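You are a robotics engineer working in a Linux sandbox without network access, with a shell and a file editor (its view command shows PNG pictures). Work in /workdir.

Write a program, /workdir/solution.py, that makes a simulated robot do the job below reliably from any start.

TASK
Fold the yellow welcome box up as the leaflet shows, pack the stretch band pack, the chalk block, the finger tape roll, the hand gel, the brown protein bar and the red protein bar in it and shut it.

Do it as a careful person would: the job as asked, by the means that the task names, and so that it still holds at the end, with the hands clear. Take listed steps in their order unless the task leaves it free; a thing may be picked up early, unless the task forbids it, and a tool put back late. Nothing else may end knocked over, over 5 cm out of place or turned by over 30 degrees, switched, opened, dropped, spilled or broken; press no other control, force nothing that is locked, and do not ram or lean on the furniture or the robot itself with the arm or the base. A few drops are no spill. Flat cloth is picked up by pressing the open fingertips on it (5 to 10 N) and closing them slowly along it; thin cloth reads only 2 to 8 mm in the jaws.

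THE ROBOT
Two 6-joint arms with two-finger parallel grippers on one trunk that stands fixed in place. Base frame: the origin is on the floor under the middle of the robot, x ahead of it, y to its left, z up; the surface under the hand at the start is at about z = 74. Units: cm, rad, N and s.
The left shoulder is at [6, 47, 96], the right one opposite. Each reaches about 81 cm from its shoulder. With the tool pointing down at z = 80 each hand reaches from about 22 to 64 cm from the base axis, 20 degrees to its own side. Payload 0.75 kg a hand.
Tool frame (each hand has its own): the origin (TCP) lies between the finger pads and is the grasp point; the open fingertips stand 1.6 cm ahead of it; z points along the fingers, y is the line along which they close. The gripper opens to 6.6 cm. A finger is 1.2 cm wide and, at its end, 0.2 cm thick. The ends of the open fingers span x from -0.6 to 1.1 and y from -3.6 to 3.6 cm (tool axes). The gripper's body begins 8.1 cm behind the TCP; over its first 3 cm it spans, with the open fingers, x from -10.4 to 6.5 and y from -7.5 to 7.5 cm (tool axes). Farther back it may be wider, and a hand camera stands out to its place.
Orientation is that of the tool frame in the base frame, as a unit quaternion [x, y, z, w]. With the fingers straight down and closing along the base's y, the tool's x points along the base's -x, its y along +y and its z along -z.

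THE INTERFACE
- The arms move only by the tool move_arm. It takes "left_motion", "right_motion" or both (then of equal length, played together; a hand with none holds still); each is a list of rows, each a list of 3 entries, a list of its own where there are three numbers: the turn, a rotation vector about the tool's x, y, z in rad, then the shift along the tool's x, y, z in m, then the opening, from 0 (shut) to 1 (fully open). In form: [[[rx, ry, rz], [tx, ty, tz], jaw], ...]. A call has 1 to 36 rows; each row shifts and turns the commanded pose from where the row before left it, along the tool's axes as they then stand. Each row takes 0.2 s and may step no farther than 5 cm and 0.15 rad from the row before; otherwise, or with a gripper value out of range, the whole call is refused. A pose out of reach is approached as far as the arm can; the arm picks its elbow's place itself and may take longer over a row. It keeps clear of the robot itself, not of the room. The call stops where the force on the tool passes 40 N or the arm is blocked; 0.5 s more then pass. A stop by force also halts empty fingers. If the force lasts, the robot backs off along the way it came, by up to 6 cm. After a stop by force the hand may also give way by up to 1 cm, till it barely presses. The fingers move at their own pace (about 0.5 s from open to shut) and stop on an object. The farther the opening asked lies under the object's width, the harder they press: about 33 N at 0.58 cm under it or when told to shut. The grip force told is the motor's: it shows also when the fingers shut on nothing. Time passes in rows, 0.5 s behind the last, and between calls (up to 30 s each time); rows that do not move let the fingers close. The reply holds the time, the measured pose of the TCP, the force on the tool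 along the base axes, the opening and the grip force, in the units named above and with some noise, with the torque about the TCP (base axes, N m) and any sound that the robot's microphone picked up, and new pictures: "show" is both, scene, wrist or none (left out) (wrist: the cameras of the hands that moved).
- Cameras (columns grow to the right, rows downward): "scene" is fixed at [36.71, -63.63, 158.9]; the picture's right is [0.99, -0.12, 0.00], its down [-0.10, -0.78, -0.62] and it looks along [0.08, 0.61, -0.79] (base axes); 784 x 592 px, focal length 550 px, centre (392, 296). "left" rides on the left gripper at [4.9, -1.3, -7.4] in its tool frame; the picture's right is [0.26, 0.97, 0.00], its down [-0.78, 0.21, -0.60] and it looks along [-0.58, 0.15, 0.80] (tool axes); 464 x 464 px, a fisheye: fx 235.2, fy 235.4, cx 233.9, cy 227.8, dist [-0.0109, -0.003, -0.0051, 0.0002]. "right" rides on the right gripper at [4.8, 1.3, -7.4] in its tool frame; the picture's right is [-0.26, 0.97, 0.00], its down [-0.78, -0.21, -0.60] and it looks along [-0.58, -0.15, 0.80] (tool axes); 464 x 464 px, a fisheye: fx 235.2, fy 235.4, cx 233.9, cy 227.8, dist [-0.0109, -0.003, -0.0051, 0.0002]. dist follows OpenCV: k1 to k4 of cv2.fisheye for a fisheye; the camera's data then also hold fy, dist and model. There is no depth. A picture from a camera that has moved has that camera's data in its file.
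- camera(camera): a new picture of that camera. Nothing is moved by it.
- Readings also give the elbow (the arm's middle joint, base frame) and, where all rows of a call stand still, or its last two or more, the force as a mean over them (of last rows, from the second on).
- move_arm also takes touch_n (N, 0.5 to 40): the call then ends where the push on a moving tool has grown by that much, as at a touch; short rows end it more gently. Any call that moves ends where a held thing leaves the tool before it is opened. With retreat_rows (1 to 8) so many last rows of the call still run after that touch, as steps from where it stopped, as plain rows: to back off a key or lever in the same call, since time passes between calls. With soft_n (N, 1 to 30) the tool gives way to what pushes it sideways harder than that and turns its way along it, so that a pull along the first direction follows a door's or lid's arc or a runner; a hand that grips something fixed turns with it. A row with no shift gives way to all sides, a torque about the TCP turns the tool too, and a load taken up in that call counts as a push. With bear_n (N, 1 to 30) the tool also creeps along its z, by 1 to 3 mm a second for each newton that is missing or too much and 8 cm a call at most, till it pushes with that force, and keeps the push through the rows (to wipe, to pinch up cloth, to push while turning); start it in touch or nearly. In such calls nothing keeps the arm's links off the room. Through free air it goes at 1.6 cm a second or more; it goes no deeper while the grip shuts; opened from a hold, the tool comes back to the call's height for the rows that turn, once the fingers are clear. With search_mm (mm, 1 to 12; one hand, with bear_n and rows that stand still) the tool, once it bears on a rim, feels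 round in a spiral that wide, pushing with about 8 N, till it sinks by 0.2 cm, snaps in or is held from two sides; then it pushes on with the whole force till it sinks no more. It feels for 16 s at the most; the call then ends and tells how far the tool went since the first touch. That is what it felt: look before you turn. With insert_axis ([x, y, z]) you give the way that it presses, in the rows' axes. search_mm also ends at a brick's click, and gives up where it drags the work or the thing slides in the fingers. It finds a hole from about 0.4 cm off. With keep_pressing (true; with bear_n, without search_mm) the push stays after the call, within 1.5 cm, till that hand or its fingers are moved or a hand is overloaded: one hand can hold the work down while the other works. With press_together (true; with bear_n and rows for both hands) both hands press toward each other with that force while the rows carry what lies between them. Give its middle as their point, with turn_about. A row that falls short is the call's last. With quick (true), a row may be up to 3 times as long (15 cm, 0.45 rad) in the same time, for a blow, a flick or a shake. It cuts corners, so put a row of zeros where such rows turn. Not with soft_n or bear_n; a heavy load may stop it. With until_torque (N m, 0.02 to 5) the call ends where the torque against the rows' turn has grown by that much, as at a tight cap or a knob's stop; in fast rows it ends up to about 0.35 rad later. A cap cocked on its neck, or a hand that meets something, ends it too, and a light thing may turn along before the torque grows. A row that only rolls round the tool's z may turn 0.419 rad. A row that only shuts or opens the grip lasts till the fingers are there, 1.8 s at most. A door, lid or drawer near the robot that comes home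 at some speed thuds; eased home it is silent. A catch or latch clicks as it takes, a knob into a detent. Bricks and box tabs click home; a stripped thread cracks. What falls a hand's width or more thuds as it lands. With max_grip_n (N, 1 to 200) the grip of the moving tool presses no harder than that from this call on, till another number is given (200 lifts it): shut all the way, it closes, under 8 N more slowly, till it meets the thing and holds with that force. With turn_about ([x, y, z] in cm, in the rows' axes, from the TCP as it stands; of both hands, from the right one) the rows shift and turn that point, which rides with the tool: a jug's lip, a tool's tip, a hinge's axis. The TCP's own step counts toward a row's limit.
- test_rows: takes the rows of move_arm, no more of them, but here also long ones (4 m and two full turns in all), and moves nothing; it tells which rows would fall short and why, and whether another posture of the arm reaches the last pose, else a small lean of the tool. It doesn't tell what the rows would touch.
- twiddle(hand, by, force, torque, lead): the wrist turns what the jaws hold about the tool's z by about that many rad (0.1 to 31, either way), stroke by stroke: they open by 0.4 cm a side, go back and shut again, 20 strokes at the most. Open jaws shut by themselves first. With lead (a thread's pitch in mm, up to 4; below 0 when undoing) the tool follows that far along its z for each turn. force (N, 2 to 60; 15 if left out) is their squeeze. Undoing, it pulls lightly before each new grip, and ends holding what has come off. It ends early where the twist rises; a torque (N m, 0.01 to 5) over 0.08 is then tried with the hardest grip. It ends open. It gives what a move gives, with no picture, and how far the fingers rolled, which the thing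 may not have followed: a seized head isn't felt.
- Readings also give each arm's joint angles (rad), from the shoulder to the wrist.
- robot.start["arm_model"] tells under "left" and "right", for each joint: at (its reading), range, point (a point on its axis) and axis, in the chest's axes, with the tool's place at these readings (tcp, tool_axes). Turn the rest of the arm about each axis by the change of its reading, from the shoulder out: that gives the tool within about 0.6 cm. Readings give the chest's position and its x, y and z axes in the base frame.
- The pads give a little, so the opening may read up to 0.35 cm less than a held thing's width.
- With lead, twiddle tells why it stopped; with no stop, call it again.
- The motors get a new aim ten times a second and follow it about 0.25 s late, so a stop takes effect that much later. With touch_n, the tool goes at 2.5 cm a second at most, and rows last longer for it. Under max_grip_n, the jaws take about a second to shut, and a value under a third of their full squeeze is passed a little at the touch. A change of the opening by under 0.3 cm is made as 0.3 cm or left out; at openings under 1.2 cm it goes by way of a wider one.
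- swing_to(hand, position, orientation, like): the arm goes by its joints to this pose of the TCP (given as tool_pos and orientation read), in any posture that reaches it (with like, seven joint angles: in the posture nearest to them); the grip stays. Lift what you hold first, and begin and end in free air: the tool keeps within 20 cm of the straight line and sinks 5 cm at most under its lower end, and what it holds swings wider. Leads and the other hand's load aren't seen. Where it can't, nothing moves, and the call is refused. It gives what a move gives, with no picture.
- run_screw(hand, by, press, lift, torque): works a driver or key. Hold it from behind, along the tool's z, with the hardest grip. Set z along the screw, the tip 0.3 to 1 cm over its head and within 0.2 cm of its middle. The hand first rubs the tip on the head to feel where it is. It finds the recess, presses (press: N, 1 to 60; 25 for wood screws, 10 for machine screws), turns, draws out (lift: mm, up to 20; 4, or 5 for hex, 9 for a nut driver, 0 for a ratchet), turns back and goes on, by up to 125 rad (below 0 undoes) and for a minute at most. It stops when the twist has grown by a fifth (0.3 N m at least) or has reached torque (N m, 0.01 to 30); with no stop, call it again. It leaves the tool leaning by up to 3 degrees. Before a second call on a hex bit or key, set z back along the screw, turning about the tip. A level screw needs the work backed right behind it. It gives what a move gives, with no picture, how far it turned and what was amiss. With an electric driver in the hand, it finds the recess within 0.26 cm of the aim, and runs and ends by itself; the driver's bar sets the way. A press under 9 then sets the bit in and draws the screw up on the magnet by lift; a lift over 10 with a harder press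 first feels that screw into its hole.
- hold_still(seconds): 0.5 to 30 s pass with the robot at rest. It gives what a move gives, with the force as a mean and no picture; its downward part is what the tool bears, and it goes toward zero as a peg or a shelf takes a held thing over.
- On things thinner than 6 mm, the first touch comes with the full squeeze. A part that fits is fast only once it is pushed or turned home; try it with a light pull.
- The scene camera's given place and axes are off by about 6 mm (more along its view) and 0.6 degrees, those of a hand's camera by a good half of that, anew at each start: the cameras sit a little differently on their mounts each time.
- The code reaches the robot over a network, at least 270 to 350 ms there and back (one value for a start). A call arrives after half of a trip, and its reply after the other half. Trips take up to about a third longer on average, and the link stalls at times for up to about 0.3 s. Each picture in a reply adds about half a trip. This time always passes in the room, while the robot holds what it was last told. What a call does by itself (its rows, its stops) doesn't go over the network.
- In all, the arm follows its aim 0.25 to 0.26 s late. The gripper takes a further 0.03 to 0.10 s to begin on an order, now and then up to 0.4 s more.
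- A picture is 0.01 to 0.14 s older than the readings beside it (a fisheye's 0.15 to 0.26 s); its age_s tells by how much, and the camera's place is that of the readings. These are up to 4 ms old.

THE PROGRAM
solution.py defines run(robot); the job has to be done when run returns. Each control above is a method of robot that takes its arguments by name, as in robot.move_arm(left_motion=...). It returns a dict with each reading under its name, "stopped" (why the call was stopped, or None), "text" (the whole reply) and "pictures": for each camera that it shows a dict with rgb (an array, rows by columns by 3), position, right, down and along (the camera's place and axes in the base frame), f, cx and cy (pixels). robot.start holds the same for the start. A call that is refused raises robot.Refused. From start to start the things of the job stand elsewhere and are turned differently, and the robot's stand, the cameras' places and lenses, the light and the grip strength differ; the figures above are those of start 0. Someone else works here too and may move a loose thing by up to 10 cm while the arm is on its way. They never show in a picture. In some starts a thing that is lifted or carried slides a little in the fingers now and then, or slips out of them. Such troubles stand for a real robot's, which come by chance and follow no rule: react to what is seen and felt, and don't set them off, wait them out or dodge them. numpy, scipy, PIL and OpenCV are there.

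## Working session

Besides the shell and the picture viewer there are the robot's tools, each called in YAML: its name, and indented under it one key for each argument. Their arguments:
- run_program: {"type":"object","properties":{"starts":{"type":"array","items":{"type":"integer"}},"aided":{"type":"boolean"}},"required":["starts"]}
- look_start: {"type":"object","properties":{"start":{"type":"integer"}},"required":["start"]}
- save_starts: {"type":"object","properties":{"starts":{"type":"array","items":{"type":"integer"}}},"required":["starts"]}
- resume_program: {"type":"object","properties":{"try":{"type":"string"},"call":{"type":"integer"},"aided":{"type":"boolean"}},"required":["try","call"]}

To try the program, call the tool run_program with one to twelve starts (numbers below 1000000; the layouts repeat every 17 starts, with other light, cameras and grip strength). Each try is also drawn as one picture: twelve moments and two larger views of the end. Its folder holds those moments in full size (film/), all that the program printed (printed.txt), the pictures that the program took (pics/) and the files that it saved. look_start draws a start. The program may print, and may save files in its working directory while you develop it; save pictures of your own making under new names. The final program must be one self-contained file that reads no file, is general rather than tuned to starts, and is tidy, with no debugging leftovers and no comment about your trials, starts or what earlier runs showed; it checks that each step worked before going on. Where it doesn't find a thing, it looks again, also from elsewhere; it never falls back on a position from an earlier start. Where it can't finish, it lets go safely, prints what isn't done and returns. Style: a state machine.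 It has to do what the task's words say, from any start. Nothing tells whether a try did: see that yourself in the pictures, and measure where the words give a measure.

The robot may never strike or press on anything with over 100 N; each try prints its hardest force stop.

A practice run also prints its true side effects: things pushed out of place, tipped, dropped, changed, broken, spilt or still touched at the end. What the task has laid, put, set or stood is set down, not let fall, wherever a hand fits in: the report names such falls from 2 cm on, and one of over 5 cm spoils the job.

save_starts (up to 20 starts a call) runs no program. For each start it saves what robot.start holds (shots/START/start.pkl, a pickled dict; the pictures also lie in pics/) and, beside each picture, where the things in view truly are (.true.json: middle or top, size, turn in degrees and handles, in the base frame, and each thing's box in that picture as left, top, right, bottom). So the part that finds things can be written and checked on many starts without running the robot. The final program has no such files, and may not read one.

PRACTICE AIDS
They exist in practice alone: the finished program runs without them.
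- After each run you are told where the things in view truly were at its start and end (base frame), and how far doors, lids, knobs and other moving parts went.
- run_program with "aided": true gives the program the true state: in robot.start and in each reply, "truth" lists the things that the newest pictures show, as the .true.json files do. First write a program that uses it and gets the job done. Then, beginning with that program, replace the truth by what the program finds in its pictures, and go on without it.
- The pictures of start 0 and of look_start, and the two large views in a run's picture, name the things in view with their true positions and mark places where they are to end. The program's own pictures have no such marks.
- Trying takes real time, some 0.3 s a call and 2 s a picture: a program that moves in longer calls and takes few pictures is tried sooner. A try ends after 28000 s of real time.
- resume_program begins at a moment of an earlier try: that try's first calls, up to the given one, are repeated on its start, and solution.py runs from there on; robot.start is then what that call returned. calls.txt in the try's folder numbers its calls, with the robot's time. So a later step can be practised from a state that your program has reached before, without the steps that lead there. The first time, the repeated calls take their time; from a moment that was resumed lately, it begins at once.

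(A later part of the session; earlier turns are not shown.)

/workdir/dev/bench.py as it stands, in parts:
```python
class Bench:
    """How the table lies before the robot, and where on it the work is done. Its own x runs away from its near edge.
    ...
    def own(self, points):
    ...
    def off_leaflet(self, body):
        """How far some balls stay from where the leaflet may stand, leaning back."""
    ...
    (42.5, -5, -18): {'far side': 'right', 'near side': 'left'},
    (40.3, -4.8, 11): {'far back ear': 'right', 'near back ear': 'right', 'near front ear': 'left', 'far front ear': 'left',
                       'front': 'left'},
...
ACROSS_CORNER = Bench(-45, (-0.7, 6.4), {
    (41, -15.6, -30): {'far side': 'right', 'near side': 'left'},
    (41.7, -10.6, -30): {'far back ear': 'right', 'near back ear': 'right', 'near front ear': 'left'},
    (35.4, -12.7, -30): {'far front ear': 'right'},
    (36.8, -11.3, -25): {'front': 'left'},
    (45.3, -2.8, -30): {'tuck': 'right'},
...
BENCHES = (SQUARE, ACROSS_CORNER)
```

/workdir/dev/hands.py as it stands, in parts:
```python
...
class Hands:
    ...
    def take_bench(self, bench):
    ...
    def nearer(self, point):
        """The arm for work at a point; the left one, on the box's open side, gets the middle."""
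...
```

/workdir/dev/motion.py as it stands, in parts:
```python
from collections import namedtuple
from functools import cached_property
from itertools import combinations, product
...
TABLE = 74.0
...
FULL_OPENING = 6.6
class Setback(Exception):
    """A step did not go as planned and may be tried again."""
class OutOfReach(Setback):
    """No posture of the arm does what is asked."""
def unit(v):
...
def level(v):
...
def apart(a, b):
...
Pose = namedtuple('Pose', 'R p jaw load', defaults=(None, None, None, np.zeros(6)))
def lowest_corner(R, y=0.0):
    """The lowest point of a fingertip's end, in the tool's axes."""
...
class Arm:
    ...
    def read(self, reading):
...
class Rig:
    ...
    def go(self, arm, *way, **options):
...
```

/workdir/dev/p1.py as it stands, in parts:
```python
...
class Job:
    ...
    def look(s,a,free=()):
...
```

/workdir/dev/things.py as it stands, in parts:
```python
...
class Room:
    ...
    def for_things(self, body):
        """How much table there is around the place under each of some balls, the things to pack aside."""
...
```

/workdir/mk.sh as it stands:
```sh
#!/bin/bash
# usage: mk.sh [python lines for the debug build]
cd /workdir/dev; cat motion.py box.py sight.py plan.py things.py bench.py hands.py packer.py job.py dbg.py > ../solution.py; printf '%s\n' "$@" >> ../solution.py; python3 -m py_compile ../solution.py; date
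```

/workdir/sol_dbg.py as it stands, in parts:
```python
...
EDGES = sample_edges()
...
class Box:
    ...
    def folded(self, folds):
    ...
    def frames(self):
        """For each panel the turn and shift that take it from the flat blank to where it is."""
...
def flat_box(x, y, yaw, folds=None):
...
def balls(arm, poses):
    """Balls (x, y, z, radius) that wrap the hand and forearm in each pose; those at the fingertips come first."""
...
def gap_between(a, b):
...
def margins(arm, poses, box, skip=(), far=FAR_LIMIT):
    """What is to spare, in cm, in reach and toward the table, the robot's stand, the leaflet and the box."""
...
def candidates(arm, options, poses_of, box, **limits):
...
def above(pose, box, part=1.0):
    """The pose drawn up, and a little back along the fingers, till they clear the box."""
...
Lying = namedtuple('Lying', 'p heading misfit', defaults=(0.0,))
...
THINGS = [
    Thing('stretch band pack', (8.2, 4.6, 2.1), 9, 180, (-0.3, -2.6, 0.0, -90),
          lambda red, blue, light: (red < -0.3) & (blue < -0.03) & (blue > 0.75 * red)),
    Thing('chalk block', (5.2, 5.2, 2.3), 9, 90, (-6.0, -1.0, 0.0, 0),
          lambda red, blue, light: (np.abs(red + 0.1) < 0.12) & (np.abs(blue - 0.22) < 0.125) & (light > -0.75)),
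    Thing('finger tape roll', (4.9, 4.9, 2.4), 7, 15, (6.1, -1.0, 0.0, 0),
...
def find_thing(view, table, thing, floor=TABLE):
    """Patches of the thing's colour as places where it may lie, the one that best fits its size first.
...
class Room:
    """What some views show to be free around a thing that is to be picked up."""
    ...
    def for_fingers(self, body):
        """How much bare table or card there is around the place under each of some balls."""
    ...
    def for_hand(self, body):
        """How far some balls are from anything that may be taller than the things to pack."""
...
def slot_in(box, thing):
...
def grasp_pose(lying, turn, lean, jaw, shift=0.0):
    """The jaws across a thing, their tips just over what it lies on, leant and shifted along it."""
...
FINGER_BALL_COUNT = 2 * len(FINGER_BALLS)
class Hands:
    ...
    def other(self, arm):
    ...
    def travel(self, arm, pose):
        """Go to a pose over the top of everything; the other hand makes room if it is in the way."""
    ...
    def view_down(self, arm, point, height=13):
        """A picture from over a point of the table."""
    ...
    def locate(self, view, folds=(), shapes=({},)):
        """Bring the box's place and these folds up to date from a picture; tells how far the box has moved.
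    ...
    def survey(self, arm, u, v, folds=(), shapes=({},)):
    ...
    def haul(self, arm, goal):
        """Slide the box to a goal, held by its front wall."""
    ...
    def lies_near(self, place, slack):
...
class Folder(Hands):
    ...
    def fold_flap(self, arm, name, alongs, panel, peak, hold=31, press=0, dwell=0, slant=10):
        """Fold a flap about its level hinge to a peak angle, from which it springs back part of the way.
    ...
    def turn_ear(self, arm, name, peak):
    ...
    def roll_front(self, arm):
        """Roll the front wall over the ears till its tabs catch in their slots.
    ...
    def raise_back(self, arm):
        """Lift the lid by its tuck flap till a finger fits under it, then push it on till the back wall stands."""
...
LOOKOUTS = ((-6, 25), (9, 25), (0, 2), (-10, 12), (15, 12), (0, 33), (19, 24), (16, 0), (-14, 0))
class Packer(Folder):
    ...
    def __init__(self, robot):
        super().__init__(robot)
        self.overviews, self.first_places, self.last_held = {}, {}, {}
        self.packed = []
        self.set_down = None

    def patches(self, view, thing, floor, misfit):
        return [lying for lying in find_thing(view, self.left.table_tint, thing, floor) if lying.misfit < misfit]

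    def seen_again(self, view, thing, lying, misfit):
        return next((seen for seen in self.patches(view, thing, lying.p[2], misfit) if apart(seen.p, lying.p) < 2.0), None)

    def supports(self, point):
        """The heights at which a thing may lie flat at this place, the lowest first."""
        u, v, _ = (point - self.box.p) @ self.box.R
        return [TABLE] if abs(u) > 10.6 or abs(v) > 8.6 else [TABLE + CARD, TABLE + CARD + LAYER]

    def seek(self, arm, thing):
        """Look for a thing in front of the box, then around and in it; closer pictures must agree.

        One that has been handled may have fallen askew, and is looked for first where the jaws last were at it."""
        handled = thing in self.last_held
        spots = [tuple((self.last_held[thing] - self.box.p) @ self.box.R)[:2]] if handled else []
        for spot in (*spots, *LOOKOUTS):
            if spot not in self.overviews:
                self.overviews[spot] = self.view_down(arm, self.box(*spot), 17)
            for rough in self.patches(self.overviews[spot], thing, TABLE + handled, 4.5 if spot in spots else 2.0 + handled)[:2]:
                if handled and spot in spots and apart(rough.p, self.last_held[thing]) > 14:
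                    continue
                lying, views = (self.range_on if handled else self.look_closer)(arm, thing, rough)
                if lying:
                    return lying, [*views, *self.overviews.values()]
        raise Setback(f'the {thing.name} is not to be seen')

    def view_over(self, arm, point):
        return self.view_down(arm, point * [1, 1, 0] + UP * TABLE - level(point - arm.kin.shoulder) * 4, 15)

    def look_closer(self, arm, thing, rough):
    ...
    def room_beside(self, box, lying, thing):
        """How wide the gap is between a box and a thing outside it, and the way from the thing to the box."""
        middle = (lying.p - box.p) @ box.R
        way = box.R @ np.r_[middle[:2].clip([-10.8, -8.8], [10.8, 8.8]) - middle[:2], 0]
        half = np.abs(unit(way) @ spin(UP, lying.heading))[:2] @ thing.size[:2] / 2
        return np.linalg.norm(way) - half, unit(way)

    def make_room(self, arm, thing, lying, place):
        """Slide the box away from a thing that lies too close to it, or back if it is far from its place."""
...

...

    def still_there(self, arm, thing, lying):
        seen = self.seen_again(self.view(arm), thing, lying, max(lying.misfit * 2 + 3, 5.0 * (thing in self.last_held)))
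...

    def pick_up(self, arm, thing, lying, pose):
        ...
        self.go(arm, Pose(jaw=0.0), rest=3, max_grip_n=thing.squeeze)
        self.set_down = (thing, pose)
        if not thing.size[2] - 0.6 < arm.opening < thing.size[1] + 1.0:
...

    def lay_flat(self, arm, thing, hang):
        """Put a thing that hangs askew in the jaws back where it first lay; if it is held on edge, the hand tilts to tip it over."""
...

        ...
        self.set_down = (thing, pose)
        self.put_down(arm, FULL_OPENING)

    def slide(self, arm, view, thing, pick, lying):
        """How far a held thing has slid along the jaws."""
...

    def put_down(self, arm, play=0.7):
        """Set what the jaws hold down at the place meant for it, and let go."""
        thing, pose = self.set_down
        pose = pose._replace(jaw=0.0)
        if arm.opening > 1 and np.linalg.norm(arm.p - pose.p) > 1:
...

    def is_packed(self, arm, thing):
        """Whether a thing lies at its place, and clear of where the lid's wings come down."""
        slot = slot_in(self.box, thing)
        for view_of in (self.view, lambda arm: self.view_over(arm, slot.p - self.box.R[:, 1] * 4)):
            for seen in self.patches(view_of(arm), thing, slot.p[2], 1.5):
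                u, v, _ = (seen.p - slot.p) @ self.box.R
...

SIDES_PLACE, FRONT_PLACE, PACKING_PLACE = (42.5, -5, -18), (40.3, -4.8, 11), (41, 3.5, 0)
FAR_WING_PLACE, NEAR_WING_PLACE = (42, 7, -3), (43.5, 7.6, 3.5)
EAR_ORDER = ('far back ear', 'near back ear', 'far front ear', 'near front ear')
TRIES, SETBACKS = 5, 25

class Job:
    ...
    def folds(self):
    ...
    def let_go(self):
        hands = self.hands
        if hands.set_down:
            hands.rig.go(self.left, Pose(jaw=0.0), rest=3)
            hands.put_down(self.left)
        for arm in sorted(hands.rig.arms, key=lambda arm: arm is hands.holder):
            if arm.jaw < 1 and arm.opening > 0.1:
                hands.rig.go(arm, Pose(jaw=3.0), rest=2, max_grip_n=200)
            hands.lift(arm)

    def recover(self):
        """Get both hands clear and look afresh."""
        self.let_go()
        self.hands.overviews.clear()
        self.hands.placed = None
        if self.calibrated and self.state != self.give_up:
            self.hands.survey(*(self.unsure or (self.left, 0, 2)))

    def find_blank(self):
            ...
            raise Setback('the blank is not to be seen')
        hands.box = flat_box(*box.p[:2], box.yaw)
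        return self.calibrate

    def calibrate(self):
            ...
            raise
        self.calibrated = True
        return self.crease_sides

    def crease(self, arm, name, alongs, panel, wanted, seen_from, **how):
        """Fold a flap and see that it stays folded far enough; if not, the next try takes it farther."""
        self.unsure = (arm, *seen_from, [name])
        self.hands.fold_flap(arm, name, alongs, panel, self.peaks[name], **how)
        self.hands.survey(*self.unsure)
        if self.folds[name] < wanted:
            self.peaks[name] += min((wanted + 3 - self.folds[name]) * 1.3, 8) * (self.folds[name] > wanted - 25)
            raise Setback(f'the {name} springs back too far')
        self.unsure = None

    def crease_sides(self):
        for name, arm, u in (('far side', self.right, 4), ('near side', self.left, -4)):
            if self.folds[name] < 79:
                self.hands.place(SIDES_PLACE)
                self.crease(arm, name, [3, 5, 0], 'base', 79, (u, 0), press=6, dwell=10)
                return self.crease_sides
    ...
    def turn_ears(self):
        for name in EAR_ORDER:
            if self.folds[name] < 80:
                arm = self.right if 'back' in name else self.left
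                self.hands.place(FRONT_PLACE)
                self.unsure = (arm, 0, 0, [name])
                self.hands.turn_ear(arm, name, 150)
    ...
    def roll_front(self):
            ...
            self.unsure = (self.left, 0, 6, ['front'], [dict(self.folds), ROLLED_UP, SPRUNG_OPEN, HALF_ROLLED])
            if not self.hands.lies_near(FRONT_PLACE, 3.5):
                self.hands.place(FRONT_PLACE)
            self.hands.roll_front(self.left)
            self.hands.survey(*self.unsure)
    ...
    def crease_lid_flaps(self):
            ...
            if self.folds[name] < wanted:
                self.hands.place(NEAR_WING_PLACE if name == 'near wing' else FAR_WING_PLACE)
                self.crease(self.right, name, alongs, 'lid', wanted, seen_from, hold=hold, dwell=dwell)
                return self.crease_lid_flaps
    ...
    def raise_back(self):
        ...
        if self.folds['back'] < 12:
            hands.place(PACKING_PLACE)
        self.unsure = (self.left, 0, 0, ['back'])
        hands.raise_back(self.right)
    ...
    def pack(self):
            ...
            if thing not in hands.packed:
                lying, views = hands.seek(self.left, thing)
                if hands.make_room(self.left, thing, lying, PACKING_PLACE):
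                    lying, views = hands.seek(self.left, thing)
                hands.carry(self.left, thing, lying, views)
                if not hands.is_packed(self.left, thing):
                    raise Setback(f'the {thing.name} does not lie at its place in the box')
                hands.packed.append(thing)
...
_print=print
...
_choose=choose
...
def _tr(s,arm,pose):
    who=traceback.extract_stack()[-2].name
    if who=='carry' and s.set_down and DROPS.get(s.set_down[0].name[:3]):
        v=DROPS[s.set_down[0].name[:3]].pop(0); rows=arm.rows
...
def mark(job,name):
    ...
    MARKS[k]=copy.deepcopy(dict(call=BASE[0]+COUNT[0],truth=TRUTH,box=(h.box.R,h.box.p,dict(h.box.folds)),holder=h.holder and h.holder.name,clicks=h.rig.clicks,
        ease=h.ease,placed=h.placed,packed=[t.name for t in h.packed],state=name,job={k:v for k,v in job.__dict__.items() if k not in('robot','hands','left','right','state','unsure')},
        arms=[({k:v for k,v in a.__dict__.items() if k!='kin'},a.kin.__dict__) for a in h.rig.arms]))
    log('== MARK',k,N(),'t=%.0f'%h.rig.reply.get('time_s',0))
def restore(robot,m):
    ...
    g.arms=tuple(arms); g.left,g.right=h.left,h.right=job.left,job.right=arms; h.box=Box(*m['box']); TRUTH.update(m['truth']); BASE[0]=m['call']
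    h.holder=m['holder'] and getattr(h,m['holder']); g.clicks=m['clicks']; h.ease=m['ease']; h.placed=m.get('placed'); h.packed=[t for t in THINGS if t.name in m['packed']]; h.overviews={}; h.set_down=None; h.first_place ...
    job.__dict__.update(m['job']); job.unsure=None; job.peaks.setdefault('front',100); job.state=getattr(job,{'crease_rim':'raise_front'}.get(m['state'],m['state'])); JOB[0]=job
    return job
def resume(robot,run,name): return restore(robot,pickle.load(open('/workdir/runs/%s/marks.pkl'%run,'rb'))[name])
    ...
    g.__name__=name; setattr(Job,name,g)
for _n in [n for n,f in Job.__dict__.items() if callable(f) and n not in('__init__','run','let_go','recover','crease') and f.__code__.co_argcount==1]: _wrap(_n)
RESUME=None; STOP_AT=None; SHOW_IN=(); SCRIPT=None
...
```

```bash
cd /workdir && cp dev/packer.py dev/packer_old4.py && python3 - <<'E'
def sub(f,a,b,n=1):
    s=open('dev/'+f).read(); assert s.count(a)>=1,(f,a); assert n==0 or s.count(a)==n,(f,a,s.count(a)); open('dev/'+f,'w').write(s.replace(a,b))
f='packer.py'
sub(f,'''        self.overviews, self.first_places, self.last_held = {}, {}, {}
''','''        self.overviews, self.first_places, self.last_held, self.waiting = {}, {}, {}, {}
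''')
sub(f,'''    def patches(self, view, thing, floor, misfit):
        return [lying for lying in find_thing(view, self.left.table_tint, thing, floor) if lying.misfit < misfit]

''','')
sub(f,'self.patches(','patches(',0)
sub(f,'u, v, _ = (point - self.box.p) @ self.box.R','u, v, _ = self.box.own(point)')
s=open('dev/'+f).read()
a=s.index('    def seek('); b=s.index('    def view_over(')
s=s[:a]+'''    def lookouts(self):
        """Where to look for a thing, in the box's axes: in front of the box, around and in it, and on the way to the strips."""
        yield from LOOKOUTS
        for (_, first, _), part in product(self.bench.strips, (0.6, 1.1)):
            yield tuple(self.box.own(first)[:2] * part)

    def overview(self, spot):
        if spot not in self.overviews:
            self.overviews[spot] = self.view_down(self.nearer(self.box(*spot)), self.box(*spot), 17)
        return self.overviews[spot]

    def seek(self, thing):
        """Look for a thing, first where it was left; closer pictures must agree.

        One that has been handled may have fallen askew, and then looks less like itself."""
        handled = thing in self.last_held
        left_at = self.last_held[thing] if handled else self.waiting.get(thing)
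        spots = [] if left_at is None else [tuple(self.box.own(left_at)[:2])]
        for spot in (*spots, *self.lookouts()):
            close = handled and spot in spots
            with suppress(OutOfReach):
                for rough in patches(self.overview(spot), thing, TABLE + handled, 4.5 if close else 2.0 + handled)[:2]:
                    if close and apart(rough.p, left_at) > 14:
                        continue
                    lying, views = (self.range_on if handled else self.look_closer)(self.nearer(rough.p), thing, rough)
                    if lying:
                        return lying, [*views, *self.overviews.values()]
        raise Setback(f'the {thing.name} is not to be seen')

'''+s[b:]
a=s.index('    def make_room('); b=s.index('    def still_there(')
s=s[:a]+'''    def make_room(self, thing, lying):
        """Slide the box away from a thing that lies too close to it, or back if it is far from its place."""
        home = flat_box(*self.bench.packing_place, self.box.folds)
        goal = self.box if self.lies_near(self.bench.packing_place, 6.5) else home
        gap, way = self.room_beside(goal, lying, thing)
        if self.supports(lying.p) == [TABLE] and gap < 3.2:
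            aside = goal.p + way * (4.5 - gap) - home.p
            goal = flat_box(*(home.p + unit(aside) * min(np.linalg.norm(aside), 5.5))[:2], goal.yaw, goal.folds)
        if apart(goal.p, self.box.p) < 1.2:
            return False
        self.haul(goal)
        self.overviews.clear()
        return True

    def free_spot(self, thing, lying, first, last):
        """The first place between two points where the table is bare and no other thing waits."""
        along, (length, width, _) = unit(last - first), thing.size
        room = Room([self.overview(tuple(self.box.own(first + (last - first) / 5)[:2].round()))], self.box, thing, lying)
        for way in np.arange(length / 2, apart(first, last) - length / 2, 0.25):
            spot = first + along * way
            body = np.array([np.r_[spot + along * (length - width) * part, width / 2 + 0.3] for part in (-0.5, 0, 0.5)])
            taken = any(apart(spot, p) < (length + other.size[0]) / 2 + 2.3 for other, p in self.waiting.items())
            if not taken and room.for_things(body).min() > 0:
                return Lying(spot, np.degrees(np.arctan2(along[1], along[0])))
        raise OutOfReach('a strip is full')

    def put_aside(self, thing, lying, views):
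        """Take a thing to the first strip that has room for it and whose arm reaches it."""
        for name, first, last in self.bench.strips:
            arm = getattr(self, name)
            try:
                goal = self.free_spot(thing, lying, first, last)
                grasp = self.choose_grasp(arm, thing, lying, views, goal)
            except OutOfReach:
                continue
            self.carry(arm, thing, lying, grasp, goal)
            seen, _ = self.look_closer(arm, thing, goal)
            if seen is None:
                raise Setback(f'the {thing.name} does not lie where it was put')
            self.first_places[thing], self.waiting[thing] = seen, seen.p
            del self.last_held[thing]
            return
        raise Setback(f'there is no place for the {thing.name} to wait')

    def carry_poses(self, thing, lying, goal, turn, flip, lean, play, shift):
        """The poses at which a thing is taken and let go: at a goal on the table, or else at its place in the box."""
        return [grasp_pose(lying, turn, lean, min(thing.size[1] + play, FULL_OPENING), shift),
                grasp_pose(goal or slot_in(self.box, thing), flip, lean, thing.size[1] + 0.6, shift)]

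    def choose_grasp(self, arm, thing, lying, views, goal=None):
        room, poses = Room(views, self.box, thing, lying), partial(self.carry_poses, thing, lying, goal)

        def dislike(turn, flip, lean, play, shift):
            pick = poses(turn, flip, lean, play, shift)[0]
            roll = 1 + level(pick.R[:, 0]) @ level(pick.p - arm.kin.shoulder)
            body = balls(arm, [pick])[0]
            fingers, hand = room.for_fingers(body[:FINGER_BALL_COUNT]), body[FINGER_BALL_COUNT:][:6]
            sunk = np.minimum(-room.for_hand(hand), TABLE + 9 - hand[:, 2] + hand[:, 3])
            lengthwise = abs(np.sin(np.radians(turn))) * (lying.misfit > 1.5)
            return (abs(lean - 10) / 40 + roll / 3 + (roll > 1.6) / 2 + flip / 360 - play * 1.4 + abs(shift) / 2.5 + 2 * lengthwise
                    - min(*fingers, 0.5) / 2 - min(*fingers[:2], 0) * 2 + max(*sunk, 0) / 2)
        shifts = np.array([0, -0.2, 0.2, -0.39, 0.39]) * thing.size[0] if thing.symmetry == 180 else [0]
        options = product(range(0, 360, thing.symmetry), (0, 180), range(-30, 36, 5), (1.5, 0.8), shifts)
        leeway = max(0, -self.bench.off_leaflet(np.r_[lying.p[:2], TABLE, 4][None]))
        return choose(dislike, candidates(arm, options, poses, self.box, leeway=leeway))

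    def carry(self, arm, thing, lying, grasp, goal=None):
        def poses():
            return self.carry_poses(thing, lying, goal, *grasp)
        self.first_places.setdefault(thing, lying)
        self.travel(arm, above(poses()[0], self.box))
        seen = self.still_there(arm, thing, lying)
        if seen.misfit < lying.misfit * 2 + 1:
            twist = (seen.heading - lying.heading + thing.symmetry / 2) % thing.symmetry - thing.symmetry / 2
            lying = Lying(seen.p, lying.heading + twist * (thing.symmetry >= 90), lying.misfit)
        pick, put = poses()
        self.pick_up(arm, thing, lying, pick)
        if abs(arm.opening - thing.size[1]) > 0.6 or lying.p[2] not in self.supports(lying.p):
            self.lay_flat(arm, thing, min(lying.p[2] - self.supports(lying.p)[0], 2.5))
            raise Setback(f'the {thing.name} lay askew')
        self.travel(arm, above(put, self.box)._replace(jaw=0.0))
        view = self.view(arm)
        if abs(arm.opening - thing.size[1]) > 0.8:
            raise Setback(f'the {thing.name} has slipped out of the jaws')
        if goal is None:
            self.locate(view)
        put = poses()[1]
        self.set_down = (arm, thing, put._replace(p=put.p - self.slide(arm, view, thing, pick, lying)))
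        self.put_down()

'''+s[b:]
open('dev/'+f,'w').write(s)
sub(f,'self.set_down = (thing, pose)','self.set_down = (arm, thing, pose)',2)
sub(f,'self.put_down(arm, FULL_OPENING)','self.put_down(FULL_OPENING)')
sub(f,'def put_down(self, arm, play=0.7):','def put_down(self, play=0.7):')
sub(f,'        thing, pose = self.set_down\n','        arm, thing, pose = self.set_down\n')
sub(f,'middle = (lying.p - box.p) @ box.R','middle = box.own(lying.p)')
sub(f,'''        for view_of in (self.view, lambda arm: self.view_over(arm, slot.p - self.box.R[:, 1] * 4)):
            for seen in patches(view_of(arm), thing, slot.p[2], 1.5):''','''        for look in (partial(self.view, arm), partial(self.view_over, self.left, slot.p - self.box.R[:, 1] * 4)):
            for seen in patches(look(), thing, slot.p[2], 1.5):''')
sub('motion.py','from functools import cached_property','from contextlib import suppress\nfrom functools import cached_property, partial')

f='job.py'
sub(f,'''SIDES_PLACE, FRONT_PLACE, PACKING_PLACE = (42.5, -5, -18), (40.3, -4.8, 11), (41, 3.5, 0)
FAR_WING_PLACE, NEAR_WING_PLACE = (42, 7, -3), (43.5, 7.6, 3.5)
EAR_ORDER = ('far back ear', 'near back ear', 'far front ear', 'near front ear')
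''','')
sub(f,'''            hands.rig.go(self.left, Pose(jaw=0.0), rest=3)
            hands.put_down(self.left)
''','''            hands.rig.go(hands.set_down[0], Pose(jaw=0.0), rest=3)
            hands.put_down()
''')
sub(f,'''        self.let_go()
        self.hands.overviews.clear()
        self.hands.placed = None
        if self.calibrated and self.state != self.give_up:
            self.hands.survey(*(self.unsure or (self.left, 0, 2)))
''','''        hands = self.hands
        self.let_go()
        hands.overviews.clear()
        hands.placed = None
        if self.calibrated and self.state != self.give_up:
            hands.survey(*(self.unsure or (hands.nearer(hands.box(0, 6)), 0, 2)))

    def go_to_station(self, name):
        """Bring the card to the place for a fold; gives the arm that makes it."""
        arm, place = self.hands.bench.stations[name]
        self.hands.place(place)
        return getattr(self, arm)
''')
sub(f,'''        hands.box = flat_box(*box.p[:2], box.yaw)
''','''        hands.box = flat_box(*box.p[:2], box.yaw)
        hands.take_bench(min(BENCHES, key=lambda bench: apart(bench.own(box.p), Bench.MIDDLE)))
''')
sub(f,'''        self.calibrated = True
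        return self.crease_sides

    def crease(self, arm, name, alongs, panel, wanted, seen_from, **how):
        """Fold a flap and see that it stays folded far enough; if not, the next try takes it farther."""
''','''        self.calibrated = True
        return self.clear_bench if self.hands.bench.strips else self.crease_sides

    def clear_bench(self):
        """Put the things out of the card's way, in the reverse order of packing."""
        hands = self.hands
        for thing in reversed(THINGS):
            if thing not in hands.waiting:
                hands.put_aside(thing, *hands.seek(thing))
                return self.clear_bench
        hands.overviews.clear()
        return self.crease_sides

    def crease(self, name, alongs, panel, wanted, seen_from, **how):
        """Fold a flap and see that it stays folded far enough; if not, the next try takes it farther."""
        arm = self.go_to_station(name)
''')
sub(f,'''        for name, arm, u in (('far side', self.right, 4), ('near side', self.left, -4)):
            if self.folds[name] < 79:
                self.hands.place(SIDES_PLACE)
                self.crease(arm, name,''','''        for name, u in (('far side', 4), ('near side', -4)):
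            if self.folds[name] < 79:
                self.crease(name,''')
sub(f,'''        for name in EAR_ORDER:
            if self.folds[name] < 80:
                arm = self.right if 'back' in name else self.left
                self.hands.place(FRONT_PLACE)
''','''        for name in self.hands.bench.stations:
            if name.endswith(' ear') and self.folds[name] < 80:
                arm = self.go_to_station(name)
''')
sub(f,'''        self.hands.place(FRONT_PLACE)
        self.crease(self.left, 'front',''','''        self.crease('front',''')
sub(f,'''            if not self.hands.lies_near(FRONT_PLACE, 3.5):
                self.hands.place(FRONT_PLACE)
''','''            if not self.hands.lies_near(self.hands.bench.stations['front'][1], 3.5):
                self.go_to_station('front')
''')
sub(f,'''                self.hands.place(NEAR_WING_PLACE if name == 'near wing' else FAR_WING_PLACE)
                self.crease(self.right, name,''','''                self.crease(name,''')
sub(f,'''            hands.place(PACKING_PLACE)
''','''            hands.place(hands.bench.packing_place)
''',2)
sub(f,'''                lying, views = hands.seek(self.left, thing)
                if hands.make_room(self.left, thing, lying, PACKING_PLACE):
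                    lying, views = hands.seek(self.left, thing)
                hands.carry(self.left, thing, lying, views)
                if not hands.is_packed(self.left, thing):
''','''                lying, views = hands.seek(thing)
                if hands.make_room(thing, lying):
                    lying, views = hands.seek(thing)
                arm = hands.nearer(lying.p)
                hands.carry(arm, thing, lying, hands.choose_grasp(arm, thing, lying, views))
                if not hands.is_packed(arm, thing):
''')
sub('bench.py',"""'near front ear': 'left', 'far front ear': 'left',""","""'far front ear': 'left', 'near front ear': 'left',""")

f='dbg.py'
sub(f,"ease=h.ease,placed=h.placed,","bench=BENCHES.index(h.bench),waiting={t.name:p for t,p in h.waiting.items()},firsts={t.name:tuple(l) for t,l in h.first_places.items()},ease=h.ease,placed=h.placed,")
sub(f,"if k!='kin'}","if k not in('kin','bench')}")
sub(f,"h.first_places={}; h.last_held={}","h.last_held={}\n    by={t.name:t for t in THINGS}; h.first_places={by[n]:Lying(*l) for n,l in m.get('firsts',{}).items()}; h.waiting={by[n]:p for n,p in m.get('waiting',{}).items()}; h.take_bench(BENCHES[m.get('bench',0)])")
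sub(f,"'let_go','recover','crease')","'let_go','recover','crease','go_to_station')")
sub(f,"s.set_down[0].name","s.set_down[1].name",2)
E
./mk.sh; cp solution.py sol_dbg.py
cat > feas8.py <<'E'
import pickle,sys,time,numpy as np
exec(open('sol_dbg.py').read())
class Dummy:
    start={}
    class Refused(Exception): pass
B=ACROSS_CORNER
def tab(p): return B.own(np.asarray(p))
def rect(P,x0,x1,y0,y1): return np.hypot(np.maximum(x0-P[:,0],P[:,0]-x1).clip(0),np.maximum(y0-P[:,1],P[:,1]-y1).clip(0))
def clear(box):
    pts=np.vstack([EDGES[n][0]@R.T+t for n,(R,t) in box.frames.items()]); P=tab(pts); hi=pts[pts[:,2]>76]
    return np.array([rect(P,34.7,38.3,38.9,65).min(),min(rect(P,42.6,48.4,43.3,60).min(),rect(P,50,63,38.3,62).min()),np.hypot((67.2+0.208*(P[:,1]+13.9)-P[:,0]).clip(0),(-12-P[:,1]).clip(0)).min(),hi[:,0].min()-18 if len(hi) else 99]).round(1)
class Result(Exception): pass
def ch(dislike,*groups):
    try: v=_choose(dislike,*groups)
    except Setback: raise Result('none')
    k=0; team=[]
    for g in groups:
        n=len(g[0].option); team+=[c for c in g if list(c.option)==v[k:k+n]][:1]; k+=n
    w=team[0]; p=w.poses[0]; tip=min([p.p+p.R@lowest_corner(p.R,y*p.jaw/2) for y in(-1,1)],key=lambda t:t[2])
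    gap=[gap_between(team[0].body,team[1].body)-1.5] if len(team)>1 else []
    raise Result(np.round([c.spare for c in team]+gap,1),'cost %.2f'%dislike(*v),v,'tipX %.1f'%tab(tip)[0],'hold',JOB[0].hands.box.own(team[-1].poses[0].p)[:2].round(),margins(w.arm,w.poses,w.box,**w.limits).round(1))
choose=ch
STEPS={'far side':('crease_sides',lambda h,a:h.fold_flap(a,'far side',[3,5,0],'base',153)),
 'near side':('crease_sides2',lambda h,a:h.fold_flap(a,'near side',[3,5,0],'base',153)),
 'far back ear':('turn_ears',lambda h,a:h.turn_ear(a,'far back ear',150)),'near back ear':('turn_ears2',lambda h,a:h.turn_ear(a,'near back ear',150)),
 'far front ear':('turn_ears3',lambda h,a:h.turn_ear(a,'far front ear',150)),'near front ear':('turn_ears4',lambda h,a:h.turn_ear(a,'near front ear',150)),
 'front':('raise_front',lambda h,a:h.fold_flap(a,'front',[0,2,-2],'base',100,slant=20)),'roll':('roll_front',lambda h,a:h.roll_front(a)),
 'tuck':('crease_lid_flaps',lambda h,a:h.fold_flap(a,'tuck',[3,5,1],'lid',112,hold=32)),
 'far wing':('crease_lid_flaps2',lambda h,a:h.fold_flap(a,'far wing',[-1.8,0],'lid',155,hold=28)),
 'near wing':('crease_lid_flaps3',lambda h,a:h.fold_flap(a,'near wing',[1.8,0],'lid',156,hold=28)),
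 'back':('raise_back',lambda h,a:h.raise_back(a))}
def one(step,arm,place,extra={}):
    h=resume(Dummy(),'110_start156',STEPS[step][0]).hands; h.take_bench(B); h.box=flat_box(*place,h.box.folds).folded(extra)
    try: STEPS[step][1](h,getattr(h,arm))
    except Result as r: _print(step.ljust(14),arm[0],place,clear(h.box),*r.args,flush=True)
if __name__=='__main__':
    for s in STEPS: one(s,*B.stations['front' if s=='roll' else s])
    one('near front ear','left',(36.8,-11.3,-25)); one('near front ear','left',(35.4,-12.7,-30)); one('far front ear','right',(36.8,-11.3,-25)); one('front','left',(35.4,-12.7,-30)); one('roll','left',(35.4,-12.7,-30))
E
python3 feas8.py
```

```text
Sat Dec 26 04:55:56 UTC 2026
far side       r (41, -15.6, -30) [ 5.7  2.4  1.7 99. ] [0.5 1.9 1.2] cost 0.38 [0, 10, 0, 1, 12, 28, 30, 0] tipX 61.8 hold [-7.  1.] [ 2.5  3.2 19.6  0.5  inf]
near side      l (41, -15.6, -30) [ 5.7  2.4  1.7 25. ] [1.7 1.8 1.7] cost 1.05 [3, 15, 45, 1, 45, 34, 60, 15] tipX 27.5 hold [4. 2.] [ 1.7  2.1  4.8 23.6  9.6]
far back ear   r (41.7, -10.6, -30) [1.  2.7 5.5 7.4] [6.9 1.6 2.6] cost 0.54 [0, 1, 37, 34, -30, -15] tipX 57.6 hold [1. 4.] [ 7.1  7.5 17.2  7.7 13. ]
near back ear  r (41.7, -10.6, -30) [1.  2.7 5.5 7.4] [2.  1.8 1.7] cost 0.60 [0, -1, 37, 34, -60, -15] tipX 36.9 hold [1. 4.] [10.6  7.5  2.  26.9  9. ]
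far front ear  r (35.4, -12.7, -30) [5.7 7.6 7.3 4.1] [1.3 0.5 0.8] cost 0.81 [5, -1, 12, 16, 0, 0] tipX 44.3 hold [-6.  1.] [ 1.3  7.3 18.5 16.7 12.6]
near front ear l (41.7, -10.6, -30) [ 1.   2.7  5.5 10.4] [1.8 1.5 1.9] cost 1.14 [5, -1, 25, 40, 60, 15] tipX 26.3 hold [-0. -6.] [ 1.8  7.2  9.  29.4  9.1]
front          l (36.8, -11.3, -25) [3.3 7.  6.2 5.7] [2.  1.6 4.2] cost 0.53 [0, 20, 15, 1, 25, 34, 30, 15] tipX 31.8 hold [-0. -5.] [ 2.   2.8 14.5 30.5  3.6]
roll           l (36.8, -11.3, -25) [7.6 8.9 6.2 5.7] [2.6 1.8 1.7] cost 0.78 [0, 20, 33, 10, 90, 0] tipX 32.4 hold [ 2. -5.] [ 2.6  5.4 12.  31.5  3.8]
tuck           r (45.3, -2.8, -30) [ 4.   3.  10.2 13.9] [1.2 1.5 1.8] cost 0.86 [1, 10, 0, 1, 14, 34, -90, 0] tipX 47.5 hold [ -6. -17.] [20.3  3.2  1.2 11.9 13.3]
far wing       r (53.7, -17, -105) [12.4  2.7  5.7  2.6] [3.2 1.8 2. ] cost 0.21 [-1.8, 10, 0, 1, 11, 34, -30, 0] tipX 45.3 hold [ -6. -21.] [14.9  3.2  3.8 15.2  4.7]
near wing      l (53.7, -17, -105) [12.4  2.7  5.7  2.6] [1.5 0.9 0.7] cost 0.47 [1.8, 15, 5, 1, 52, 10, 0, 15] tipX 29.2 hold [  6. -19.] [ 1.5  3.   9.1 28.3  6. ]
back           r (38.2, -2.8, -5) [ 4.3 10.5  9.3  7.7] [2.3 0.8 2.4] cost 0.68 [0, 0, 21, 10, -90, -15] tipX 55.7 hold [-1.  1.] [ 2.3  4.5  8.9  4.6 15.8]
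near front ear l (36.8, -11.3, -25) [3.3 7.  6.2 5.7] [1.9 1.5 1.3] cost 0.66 [0, -1, 34, 34, 90, 15] tipX 27.0 hold [ 1. -4.] [ 1.9  7.5  4.8 31.1  8.7]
near front ear l (35.4, -12.7, -30) [5.7 7.6 7.3 4.1] [1.4 1.5 1.6] cost 0.75 [0, -1, 25, 34, 90, 15] tipX 27.7 hold [-1. -6.] [ 1.4  7.5  4.2 30.9  8.7]
far front ear  r (36.8, -11.3, -25) [3.3 7.  6.2 5.7] [0.9 0.4 0.7] cost 1.26 [10, -1, 10, 16, 0, 0] tipX 43.1 hold [-6. -3.] [ 0.9  7.1 19.  17.2 12.1]
front          l (35.4, -12.7, -30) [5.7 7.6 7.3 4.1] [2.4 1.9 1.8] cost 0.61 [0, 20, 20, 1, 25, 28, 60, 15] tipX 33.6 hold [-1. -6.] [ 2.4  2.7 13.  30.6  3.4]
roll           l (35.4, -12.7, -30) [10.1  9.8  7.3  4.1] [2.  1.6 1.7] cost 0.74 [0, 20, 24, 10, 30, 0] tipX 33.9 hold [-1. -6.] [ 2.   5.4 11.6 30.7  3.8]
```

```bash
cd /workdir && cat > feas9.py <<'E'
exec(open('feas8.py').read().split("if __name__")[0])
import ast
for spec in sys.argv[1:]:
    names,places=spec.split('@')
    for n in names.split(','):
        s,a=n.split(':')
        for p in ast.literal_eval(places): one(s.replace('_',' '),{'l':'left','r':'right'}[a],p)
E
python3 feas9.py "far_side:r,near_side:l,far_back_ear:r,near_back_ear:r@[(40,-13.5,-30),(40.5,-13,-33),(41,-13,-36),(40,-12,-27)]" > o0.txt &
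python3 feas9.py "far_front_ear:r@[(35,-14,-30),(36,-14.5,-35),(34.5,-13,-25),(36,-14,-40),(37,-15,-40),(35,-15,-25)]" "near_front_ear:l,front:l,roll:l@[(35,-14,-30),(36,-14.5,-35)]" > o1.txt; wait; cut -c1-125 o0.txt o1.txt
```

```text
far side       r (40, -13.5, -30) [ 4.4  2.9  4.  99. ] [1.9 2.6 1.6] cost 0.14 [3, 10, 0, 1, 10, 34, 30, 0] tipX 60.4 hold [
far side       r (40.5, -13, -33) [ 3.8  1.8  5.2 99. ] [1.8 2.9 1.9] cost 0.14 [3, 10, 0, 1, 10, 34, 30, 0] tipX 60.4 hold [
far side       r (41, -13, -36) [ 3.5  1.1  6.  99. ] [1.4 2.9 2.1] cost 0.14 [3, 10, 0, 1, 10, 34, 30, 0] tipX 60.8 hold [-7
far side       r (40, -12, -27) [ 2.8  4.3  4.4 99. ] [2.7 2.2 2.6] cost 0.17 [3, 10, 0, 1, 10, 40, 30, 0] tipX 59.2 hold [-7
near side      l (40, -13.5, -30) [ 4.4  2.9  4.  24. ] [1.9 1.5 1.5] cost 0.73 [3, 10, 35, 1, 45, 40, 60, 15] tipX 25.3 hold
near side      l (40.5, -13, -33) [ 3.8  1.8  5.2 23.5] [1.6 1.5 1.6] cost 0.73 [3, 10, 35, 1, 45, 40, 60, 15] tipX 25.3 hold
near side      l (41, -13, -36) [ 3.5  1.1  6.  23.1] [1.9 1.5 1.4] cost 0.93 [3, 15, 30, 1, 45, 40, 60, 15] tipX 25.6 hold [
near side      l (40, -12, -27) [ 2.8  4.5  4.4 24.9] [2.6 1.5 1.5] cost 0.73 [3, 10, 35, 1, 45, 40, 60, 15] tipX 24.4 hold [
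far back ear   r (40, -13.5, -30) [4.4 2.9 4.  5.7] [6.8 1.5 2. ] cost 0.60 [0, 1, 30, 28, 30, -15] tipX 58.5 hold [-1.  5.] 
far back ear   r (40.5, -13, -33) [3.8 1.8 5.2 5.8] [7.2 1.3 1.9] cost 0.60 [0, 1, 30, 28, 30, -15] tipX 58.0 hold [-1.  5.] 
far back ear   r (41, -13, -36) [3.5 1.1 6.  6. ] [7.3 1.1 2.9] cost 0.48 [0, 1, 13, 16, -30, 0] tipX 57.9 hold [-6.  3.] [ 9
far back ear   r (40, -12, -27) [2.8 4.5 4.4 6.1] [7.5 1.6 2.3] cost 0.51 [0, 1, 37, 40, 0, -15] tipX 57.8 hold [1. 3.] [ 8.2
near back ear  r (40, -13.5, -30) [4.4 2.9 4.  5.7] [0.5 1.2 1.5] cost 0.57 [0, -1, 31, 22, -60, 0] tipX 37.7 hold [-1.  8.] 
near back ear  r (40.5, -13, -33) [3.8 1.8 5.2 5.8] [0.9 1.1 1.4] cost 0.57 [0, -1, 31, 22, -60, 0] tipX 37.0 hold [-1.  8.] 
near back ear  r (41, -13, -36) [3.5 1.1 6.  6. ] [1.2 0.8 2. ] cost 0.69 [0, -1, 31, 28, 30, -15] tipX 36.7 hold [-1.  7.] [
near back ear  r (40, -12, -27) [2.8 4.5 4.4 6.1] [0.7 1.5 1.2] cost 0.51 [0, -1, 38, 28, -60, 0] tipX 37.4 hold [1. 6.] [12.
far front ear  r (35, -14, -30) [7.  7.9 6.4 3.7] [0.7 0.5 1.3] cost 0.40 [0, -1, 12, 16, 0, 0] tipX 44.8 hold [-6.  1.] [ 0.
far front ear  r (36, -14.5, -35) [7.6 6.2 7.3 4.6] [0.8 0.6 1.1] cost 0.40 [0, -1, 12, 16, 0, 0] tipX 47.0 hold [-6.  1.] [ 
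far front ear  r (34.5, -13, -25) [6.  9.8 6.  3.4] [0.1 0.3 1.5] cost 0.40 [0, -1, 11, 16, 0, 0] tipX 42.5 hold [-6. -1.] [ 
far front ear  r (36, -14, -40) [7.3 6.  9.8 4.5] [1.  0.7 2.2] cost 0.40 [0, -1, 11, 16, 0, 0] tipX 47.8 hold [-6. -1.] [ 1.
far front ear  r (37, -15, -40) [7.4 5.8 8.5 5.5] [0.9 0.3 1.2] cost 0.43 [0, -1, 12, 22, 0, 0] tipX 49.2 hold [-6.  1.] [ 1.
far front ear  r (35, -15, -25) [7.3 9.  4.  3.9] [0.8 0.4 0.7] cost 0.42 [0, -1, 13, 16, 0, 0] tipX 44.3 hold [-6.  3.] [ 0.
near front ear l (35, -14, -30) [7.  7.9 6.4 3.7] [2.1 1.6 2.5] cost 1.14 [5, -1, 25, 28, 90, 15] tipX 24.0 hold [-1. -6.] [ 
near front ear l (36, -14.5, -35) [7.6 6.2 7.3 4.6] [1.3 1.3 2. ] cost 1.02 [5, -1, 43, 16, 90, 15] tipX 25.8 hold [ 4. -1.] 
front          l (35, -14, -30) [7.  7.9 6.4 3.7] [1.7 1.9 1.8] cost 0.61 [0, 20, 20, 1, 25, 28, 60, 15] tipX 34.2 hold [-1. 
front          l (36, -14.5, -35) [7.6 6.2 7.3 4.6] [1.8 1.6 1.7] cost 0.66 [0, 20, 25, 1, 25, 28, 60, 15] tipX 37.1 hold [-1
roll           l (35, -14, -30) [11.4 10.5  6.4  3.7] [1.4 1.7 1.7] cost 0.74 [0, 20, 24, 10, 30, 0] tipX 34.5 hold [-1. -6.]
roll           l (36, -14.5, -35) [11.8  9.9  7.3  4.6] [1.7 1.6 1.7] cost 0.87 [-2, 20, 24, 10, 30, 0] tipX 35.1 hold [-1. -
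```

```bash
cd /workdir && python3 - <<'E'
s=open('dev/bench.py').read()
a=s.index("    (41, -15.6, -30)"); b=s.index("    (45.3, -2.8, -30)")
s=s[:a]+'''    (41, -15, -31): {'far side': 'right', 'near side': 'left'},
    (41.3, -11.7, -31): {'far back ear': 'right', 'near back ear': 'right'},
    (36, -14, -35): {'far front ear': 'right', 'near front ear': 'left', 'front': 'left'},
'''+s[b:]
open('dev/bench.py','w').write(s)
E
./mk.sh "STOP_AT='crease_sides'" "TRIES=2"; cat st.sh sh.sh pk.sh
```

```text
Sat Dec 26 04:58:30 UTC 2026
#!/bin/bash
# one line per try: troubles and roll results
for d in runs/$1*; do python3 - "$d" <<'P'
import sys,re
d=sys.argv[1]; L=open(d+'/dbg.txt').read().split('\n'); out=[]; mark=''
for l in L:
    if 'MARK' in l: mark=l.split()[2]
    g=lambda k:(re.findall(r' %s=(-?\d+)'%k,l) or ['-'])[0]
    if ' V ' in l and mark=='raise_front' and "'front'" in l: out.append('s%s/%s'%(g('fs'),g('ns')))
    if ' V ' in l and mark.startswith('roll_front') and "'inner'" in l: out.append('f%s r%s i%s'%(g('front'),g('rim'),g('inner')))
    if 'heard' in l and 'click' in l: out.append('%dx click@%s'%(l.count('click'),mark[:4]))
    if l.startswith('!!') and 'packed and shut' not in l: out.append('['+l[3:75]+']')
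print(d[5:],' '.join(out),re.findall(r't=\d+',' '.join(L))[-1])
P
done
#!/bin/bash
cut -c1-${3:-210} runs/$1*/dbg.txt | sed 's/ [fn][bf]e=[-0-9]*//g; s/ [fn]s=[0-9]*//g' | grep -v 'set_to_work [lr]' | head -${2:-40}
#!/bin/bash
sed -n '/MARK pack[0-9]* /,/MARK finish/p' runs/$1*/dbg.txt | sed 's/ [fn][bf]e=[-0-9]*//g; s/ [fn]s=[0-9]*//g' | grep -v "^#[0-9]*   V\|tuck_lid\|press_lid\|MARK\|let_go\|op 6.[56][0-9] $" | awk '/put_down|pick_up|straddle|haul/{ if ($0 !~ /F \[[^]]*[0-9][0-9]\.\]/) next } /  I /{ if ($4!="None" && $5!="None" && $0 !~ /None T/) {if (seen[$3 $(NF-1) $(NF-4)]++) next} } {print}' | cut -c1-${2:-150}
```

run_program:
  starts: [6]
  aided: true

```text
start 6: the program ran to its end; ended at 257 s after 106 calls; force stops 0; side effects: none; picture: runs/116_start6/film.png
truly, at the start (base frame, cm): yellow welcome box middle [27.8, -27.5, 74.1], turned 130.0 degrees; stretch band pack middle [58.0, 0.4, 75.0], turned -52.0 degrees; yellow welcome box inside top [27.7, -27.6, 74.3], turned 130.0 degrees; chalk block middle [53.7, -7.7, 75.1], turned -145.0 degrees; finger tape roll middle [64.0, -9.6, 75.2], turned -128.0 degrees; hand gel middle [52.1, -18.4, 75.0], turned -43.0 degrees; brown protein bar middle [38.8, -1.3, 74.9], turned -34.0 degrees; red protein bar middle [45.5, 1.5, 74.9], turned -38.0 degrees; yellow welcome box left side middle [36.4, -37.7, 74.1], turned to 0.0 degrees (shut 90.0, open 0.0); yellow welcome box left front ear middle [45.0, -30.5, 74.1], turned to -0.0 degrees (shut 90.0, open 0.0); box leaflet middle [59.5, -46.1, 87.3], turned -146.0 degrees; yellow welcome box left back ear middle [27.8, -45.0, 74.1], turned to 0.0 degrees (shut 90.0, open 0.0); yellow welcome box front wall middle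 [36.5, -20.1, 74.1], turned to -0.0 degrees (shut 90.0, open 0.0); yellow welcome box right front ear middle [27.8, -10.0, 74.1], turned to -0.0 degrees (shut 90.0, open 0.0); yellow welcome box back wall middle [19.0, -34.8, 74.1], turned to -0.0 degrees (shut 90.0, open 0.0); yellow welcome box wall top middle [38.9, -18.1, 74.1], turned to -0.0 degrees (shut 90.0, open 0.0)
truly, at the end (base frame, cm): yellow welcome box middle [27.8, -27.5, 74.1], turned 130.0 degrees; stretch band pack middle [58.0, 0.4, 75.0], turned -52.0 degrees; yellow welcome box inside top [27.7, -27.6, 74.3], turned 130.0 degrees; chalk block middle [53.7, -7.7, 75.1], turned -145.0 degrees; finger tape roll middle [64.0, -9.6, 75.2], turned -128.0 degrees; hand gel middle [34.8, -68.5, 75.0], turned -44.0 degrees; brown protein bar middle [27.4, -61.2, 74.9], turned -43.0 degrees; red protein bar middle [52.6, 18.8, 74.9], turned 46.0 degrees; yellow welcome box left side middle [36.4, -37.7, 74.1], turned to 0.0 degrees (shut 90.0, open 0.0); yellow welcome box left back ear middle [27.8, -45.0, 74.1], turned to 0.0 degrees (shut 90.0, open 0.0); yellow welcome box left front ear middle [45.0, -30.5, 74.1], turned to -0.0 degrees (shut 90.0, open 0.0); yellow welcome box back wall middle [19.0, -34.8, 74.1], turned to -0.0 degrees (shut 90.0, open 0.0); yellow welcome box front wall middle [36.5, -20.1, 74.1], turned to -0.0 degrees (shut 90.0, open 0.0); yellow welcome box left lid wing middle [18.4, -51.5, 74.1], turned to 0.0 degrees (shut 90.0, open 0.0); yellow welcome box wall top middle [38.9, -18.1, 74.1], turned to -0.0 degrees (shut 90.0, open 0.0); box leaflet middle [59.5, -46.1, 87.3], turned -146.0 degrees
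truly, parts that move: yellow welcome box left side turns from 90 (shut) to 0 (open) degrees: 0 at the start, 0 to 0 on the way, 0 at the end; yellow welcome box left front ear turns from 90 (shut) to 0 (open) degrees: -0 at the start, -0 to -0 on the way, -0 at the end; yellow welcome box left back ear turns from 90 (shut) to 0 (open) degrees: 0 at the start, 0 to 0 on the way, 0 at the end; yellow welcome box front wall turns from 90 (shut) to 0 (open) degrees: -0 at the start, -0 to -0 on the way, -0 at the end; yellow welcome box right front ear turns from 90 (shut) to 0 (open) degrees: -0 at the start, -0 to -0 on the way, -0 at the end; yellow welcome box back wall turns from 90 (shut) to 0 (open) degrees: -0 at the start, -0 to -0 on the way, -0 at the end; yellow welcome box wall top turns from 90 (shut) to 0 (open) degrees: -0 at the start, -0 to -0 on the way, -0 at the end; yellow welcome box left lid wing turns from 90 (shut) to 0 (open) degrees: 0 at the start, 0 to 0 on the way, 0 at the end
#92 clear_bench: there is no place for the finger tape roll to wait
#104 clear_bench: there is no place for the finger tape roll to wait
#104 Not done: the box is not folded up; the stretch band pack is not packed; the chalk block is not packed; the finger tape roll is not packed; the hand gel is not packed; the brown protein bar is not packed; the red protein bar is not packed; the lid is not shut
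```

```bash
cd /workdir && ./sh.sh 116 90 170 | grep -v "^#[0-9]* p[iu].*F \[ *-\?[0-9]\. *-\?[0-9]\. *-\?[0-9]\.\]"; ls runs/116_start6/pics | grep png | tr '\n' ' '
```

```text
== MARK find_blank #0 t=0
== MARK calibrate #1 t=0
#23 cal 12.33 0.97 0.97 0.32 0.62 0.98 0.98 0.95 0.95 0.23 0.21 0.95 0.95 0.95 0.95 0.38 0.71 0.94 0.94 0.98 0.99 0.39 0.72 0.99 0.97 0.99 1.0 0.42 1.0 0.99 0.99 0.99 0.9
== MARK clear_bench #23 t=62
#28   I red pr ([45.6, 1.7, 74.0], 141, 0.3) T ([45.5, 1.5, 74.9], -38.0, 0)
#32   choose choose_grasp [180, 0, 20, 1.5, np.float64(0.0)] [3.95] 0.5s
#34   I red pr ([45.4, 1.5, 74.0], 141, 0.4) T ([45.5, 1.5, 74.9], -38.0, 0)
#38   I red pr ([45.3, 1.6, 74.0], 141, 0.5) T ([45.5, 1.5, 74.9], -38.0, 0)
#51   I red pr ([52.9, 18.9, 74.0], 45, 0.6) T ([52.6, 18.8, 74.9], 46.0, 0)
== MARK clear_bench2 #51 t=120
#53   I brown  ([38.9, -1.2, 74.0], 145, 0.3) T ([38.8, -1.3, 74.9], -34.0, 0)
#53   choose choose_grasp [180, 0, -5, 1.5, np.float64(0.0)] [1.1] 0.7s
#56   I brown  ([39.1, -1.6, 74.0], 145, 0.3) T ([38.8, -1.3, 74.9], -34.0, 0)
#58   I brown  ([39.1, -1.6, 74.0], 145, 0.3) T ([38.8, -1.3, 74.9], -34.0, 0)
#71   I brown  ([26.6, -61.4, 74.0], 136, 0.3) T ([27.4, -61.2, 74.9], -43.0, 0)
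== MARK clear_bench3 #71 t=165
#73   I hand g ([51.8, -18.5, 74.0], 135, 0.5) T ([52.1, -18.4, 75.0], -43.0, 0)
#73   choose choose_grasp [180, 0, 10, 1.5, np.float64(0.0)] [1.1] 0.7s
#75   I hand g ([51.8, -18.6, 74.0], 136, 0.2) T ([52.1, -18.4, 75.0], -43.0, 0)
#78   I hand g ([51.8, -18.6, 74.0], 136, 0.2) T ([52.1, -18.4, 75.0], -43.0, 0)
#90   I hand g ([33.6, -68.5, 74.0], 135, 0.2) T ([34.8, -68.5, 75.0], -44.0, 0)
== MARK clear_bench4 #90 t=204
#92   I finger ([64.6, -10.3, 74.0], 168, 0.3) T ([64.0, -9.6, 75.2], -128.0, 0)
!! #92 clear_bench: there is no place for the finger tape roll to wait
#96   V [ 27.77 -27.68] -50.8 q 1.0 {} T 27.8 -27.5 -50/0 
== MARK clear_bench5 #96 t=225
#100   I finger ([64.5, -10.3, 74.0], 170, 0.3) T ([64.0, -9.6, 75.2], -128.0, 0)
!! #104 clear_bench: there is no place for the finger tape roll to wait
== MARK give_up #104 t=248
!! #104 Not done: the box is not folded up; the stretch band pack is not packed; the chalk block is not packed; the finger tape roll is not packed; the hand gel is not pa
000_left.png 000_right.png 000_scene.png 001_scene.png 010_left.png 013_left.png 016_left.png 019_left.png 023_right.png 026_right.png 029_right.png 032_right.png 035_right.png 039_left.png 041_right.png 044_left.png 047_left.png 051_left.png 058_left.png 069_left.png 071_left.png 076_right.png 078_right.png 085_right.png 094_right.png 097_right.png 099_right.png 103_right.png 109_right.png 116_right.png 119_right.png 124_right.png 126_right.png 129_right.png 131_right.png 134_left.png 
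```

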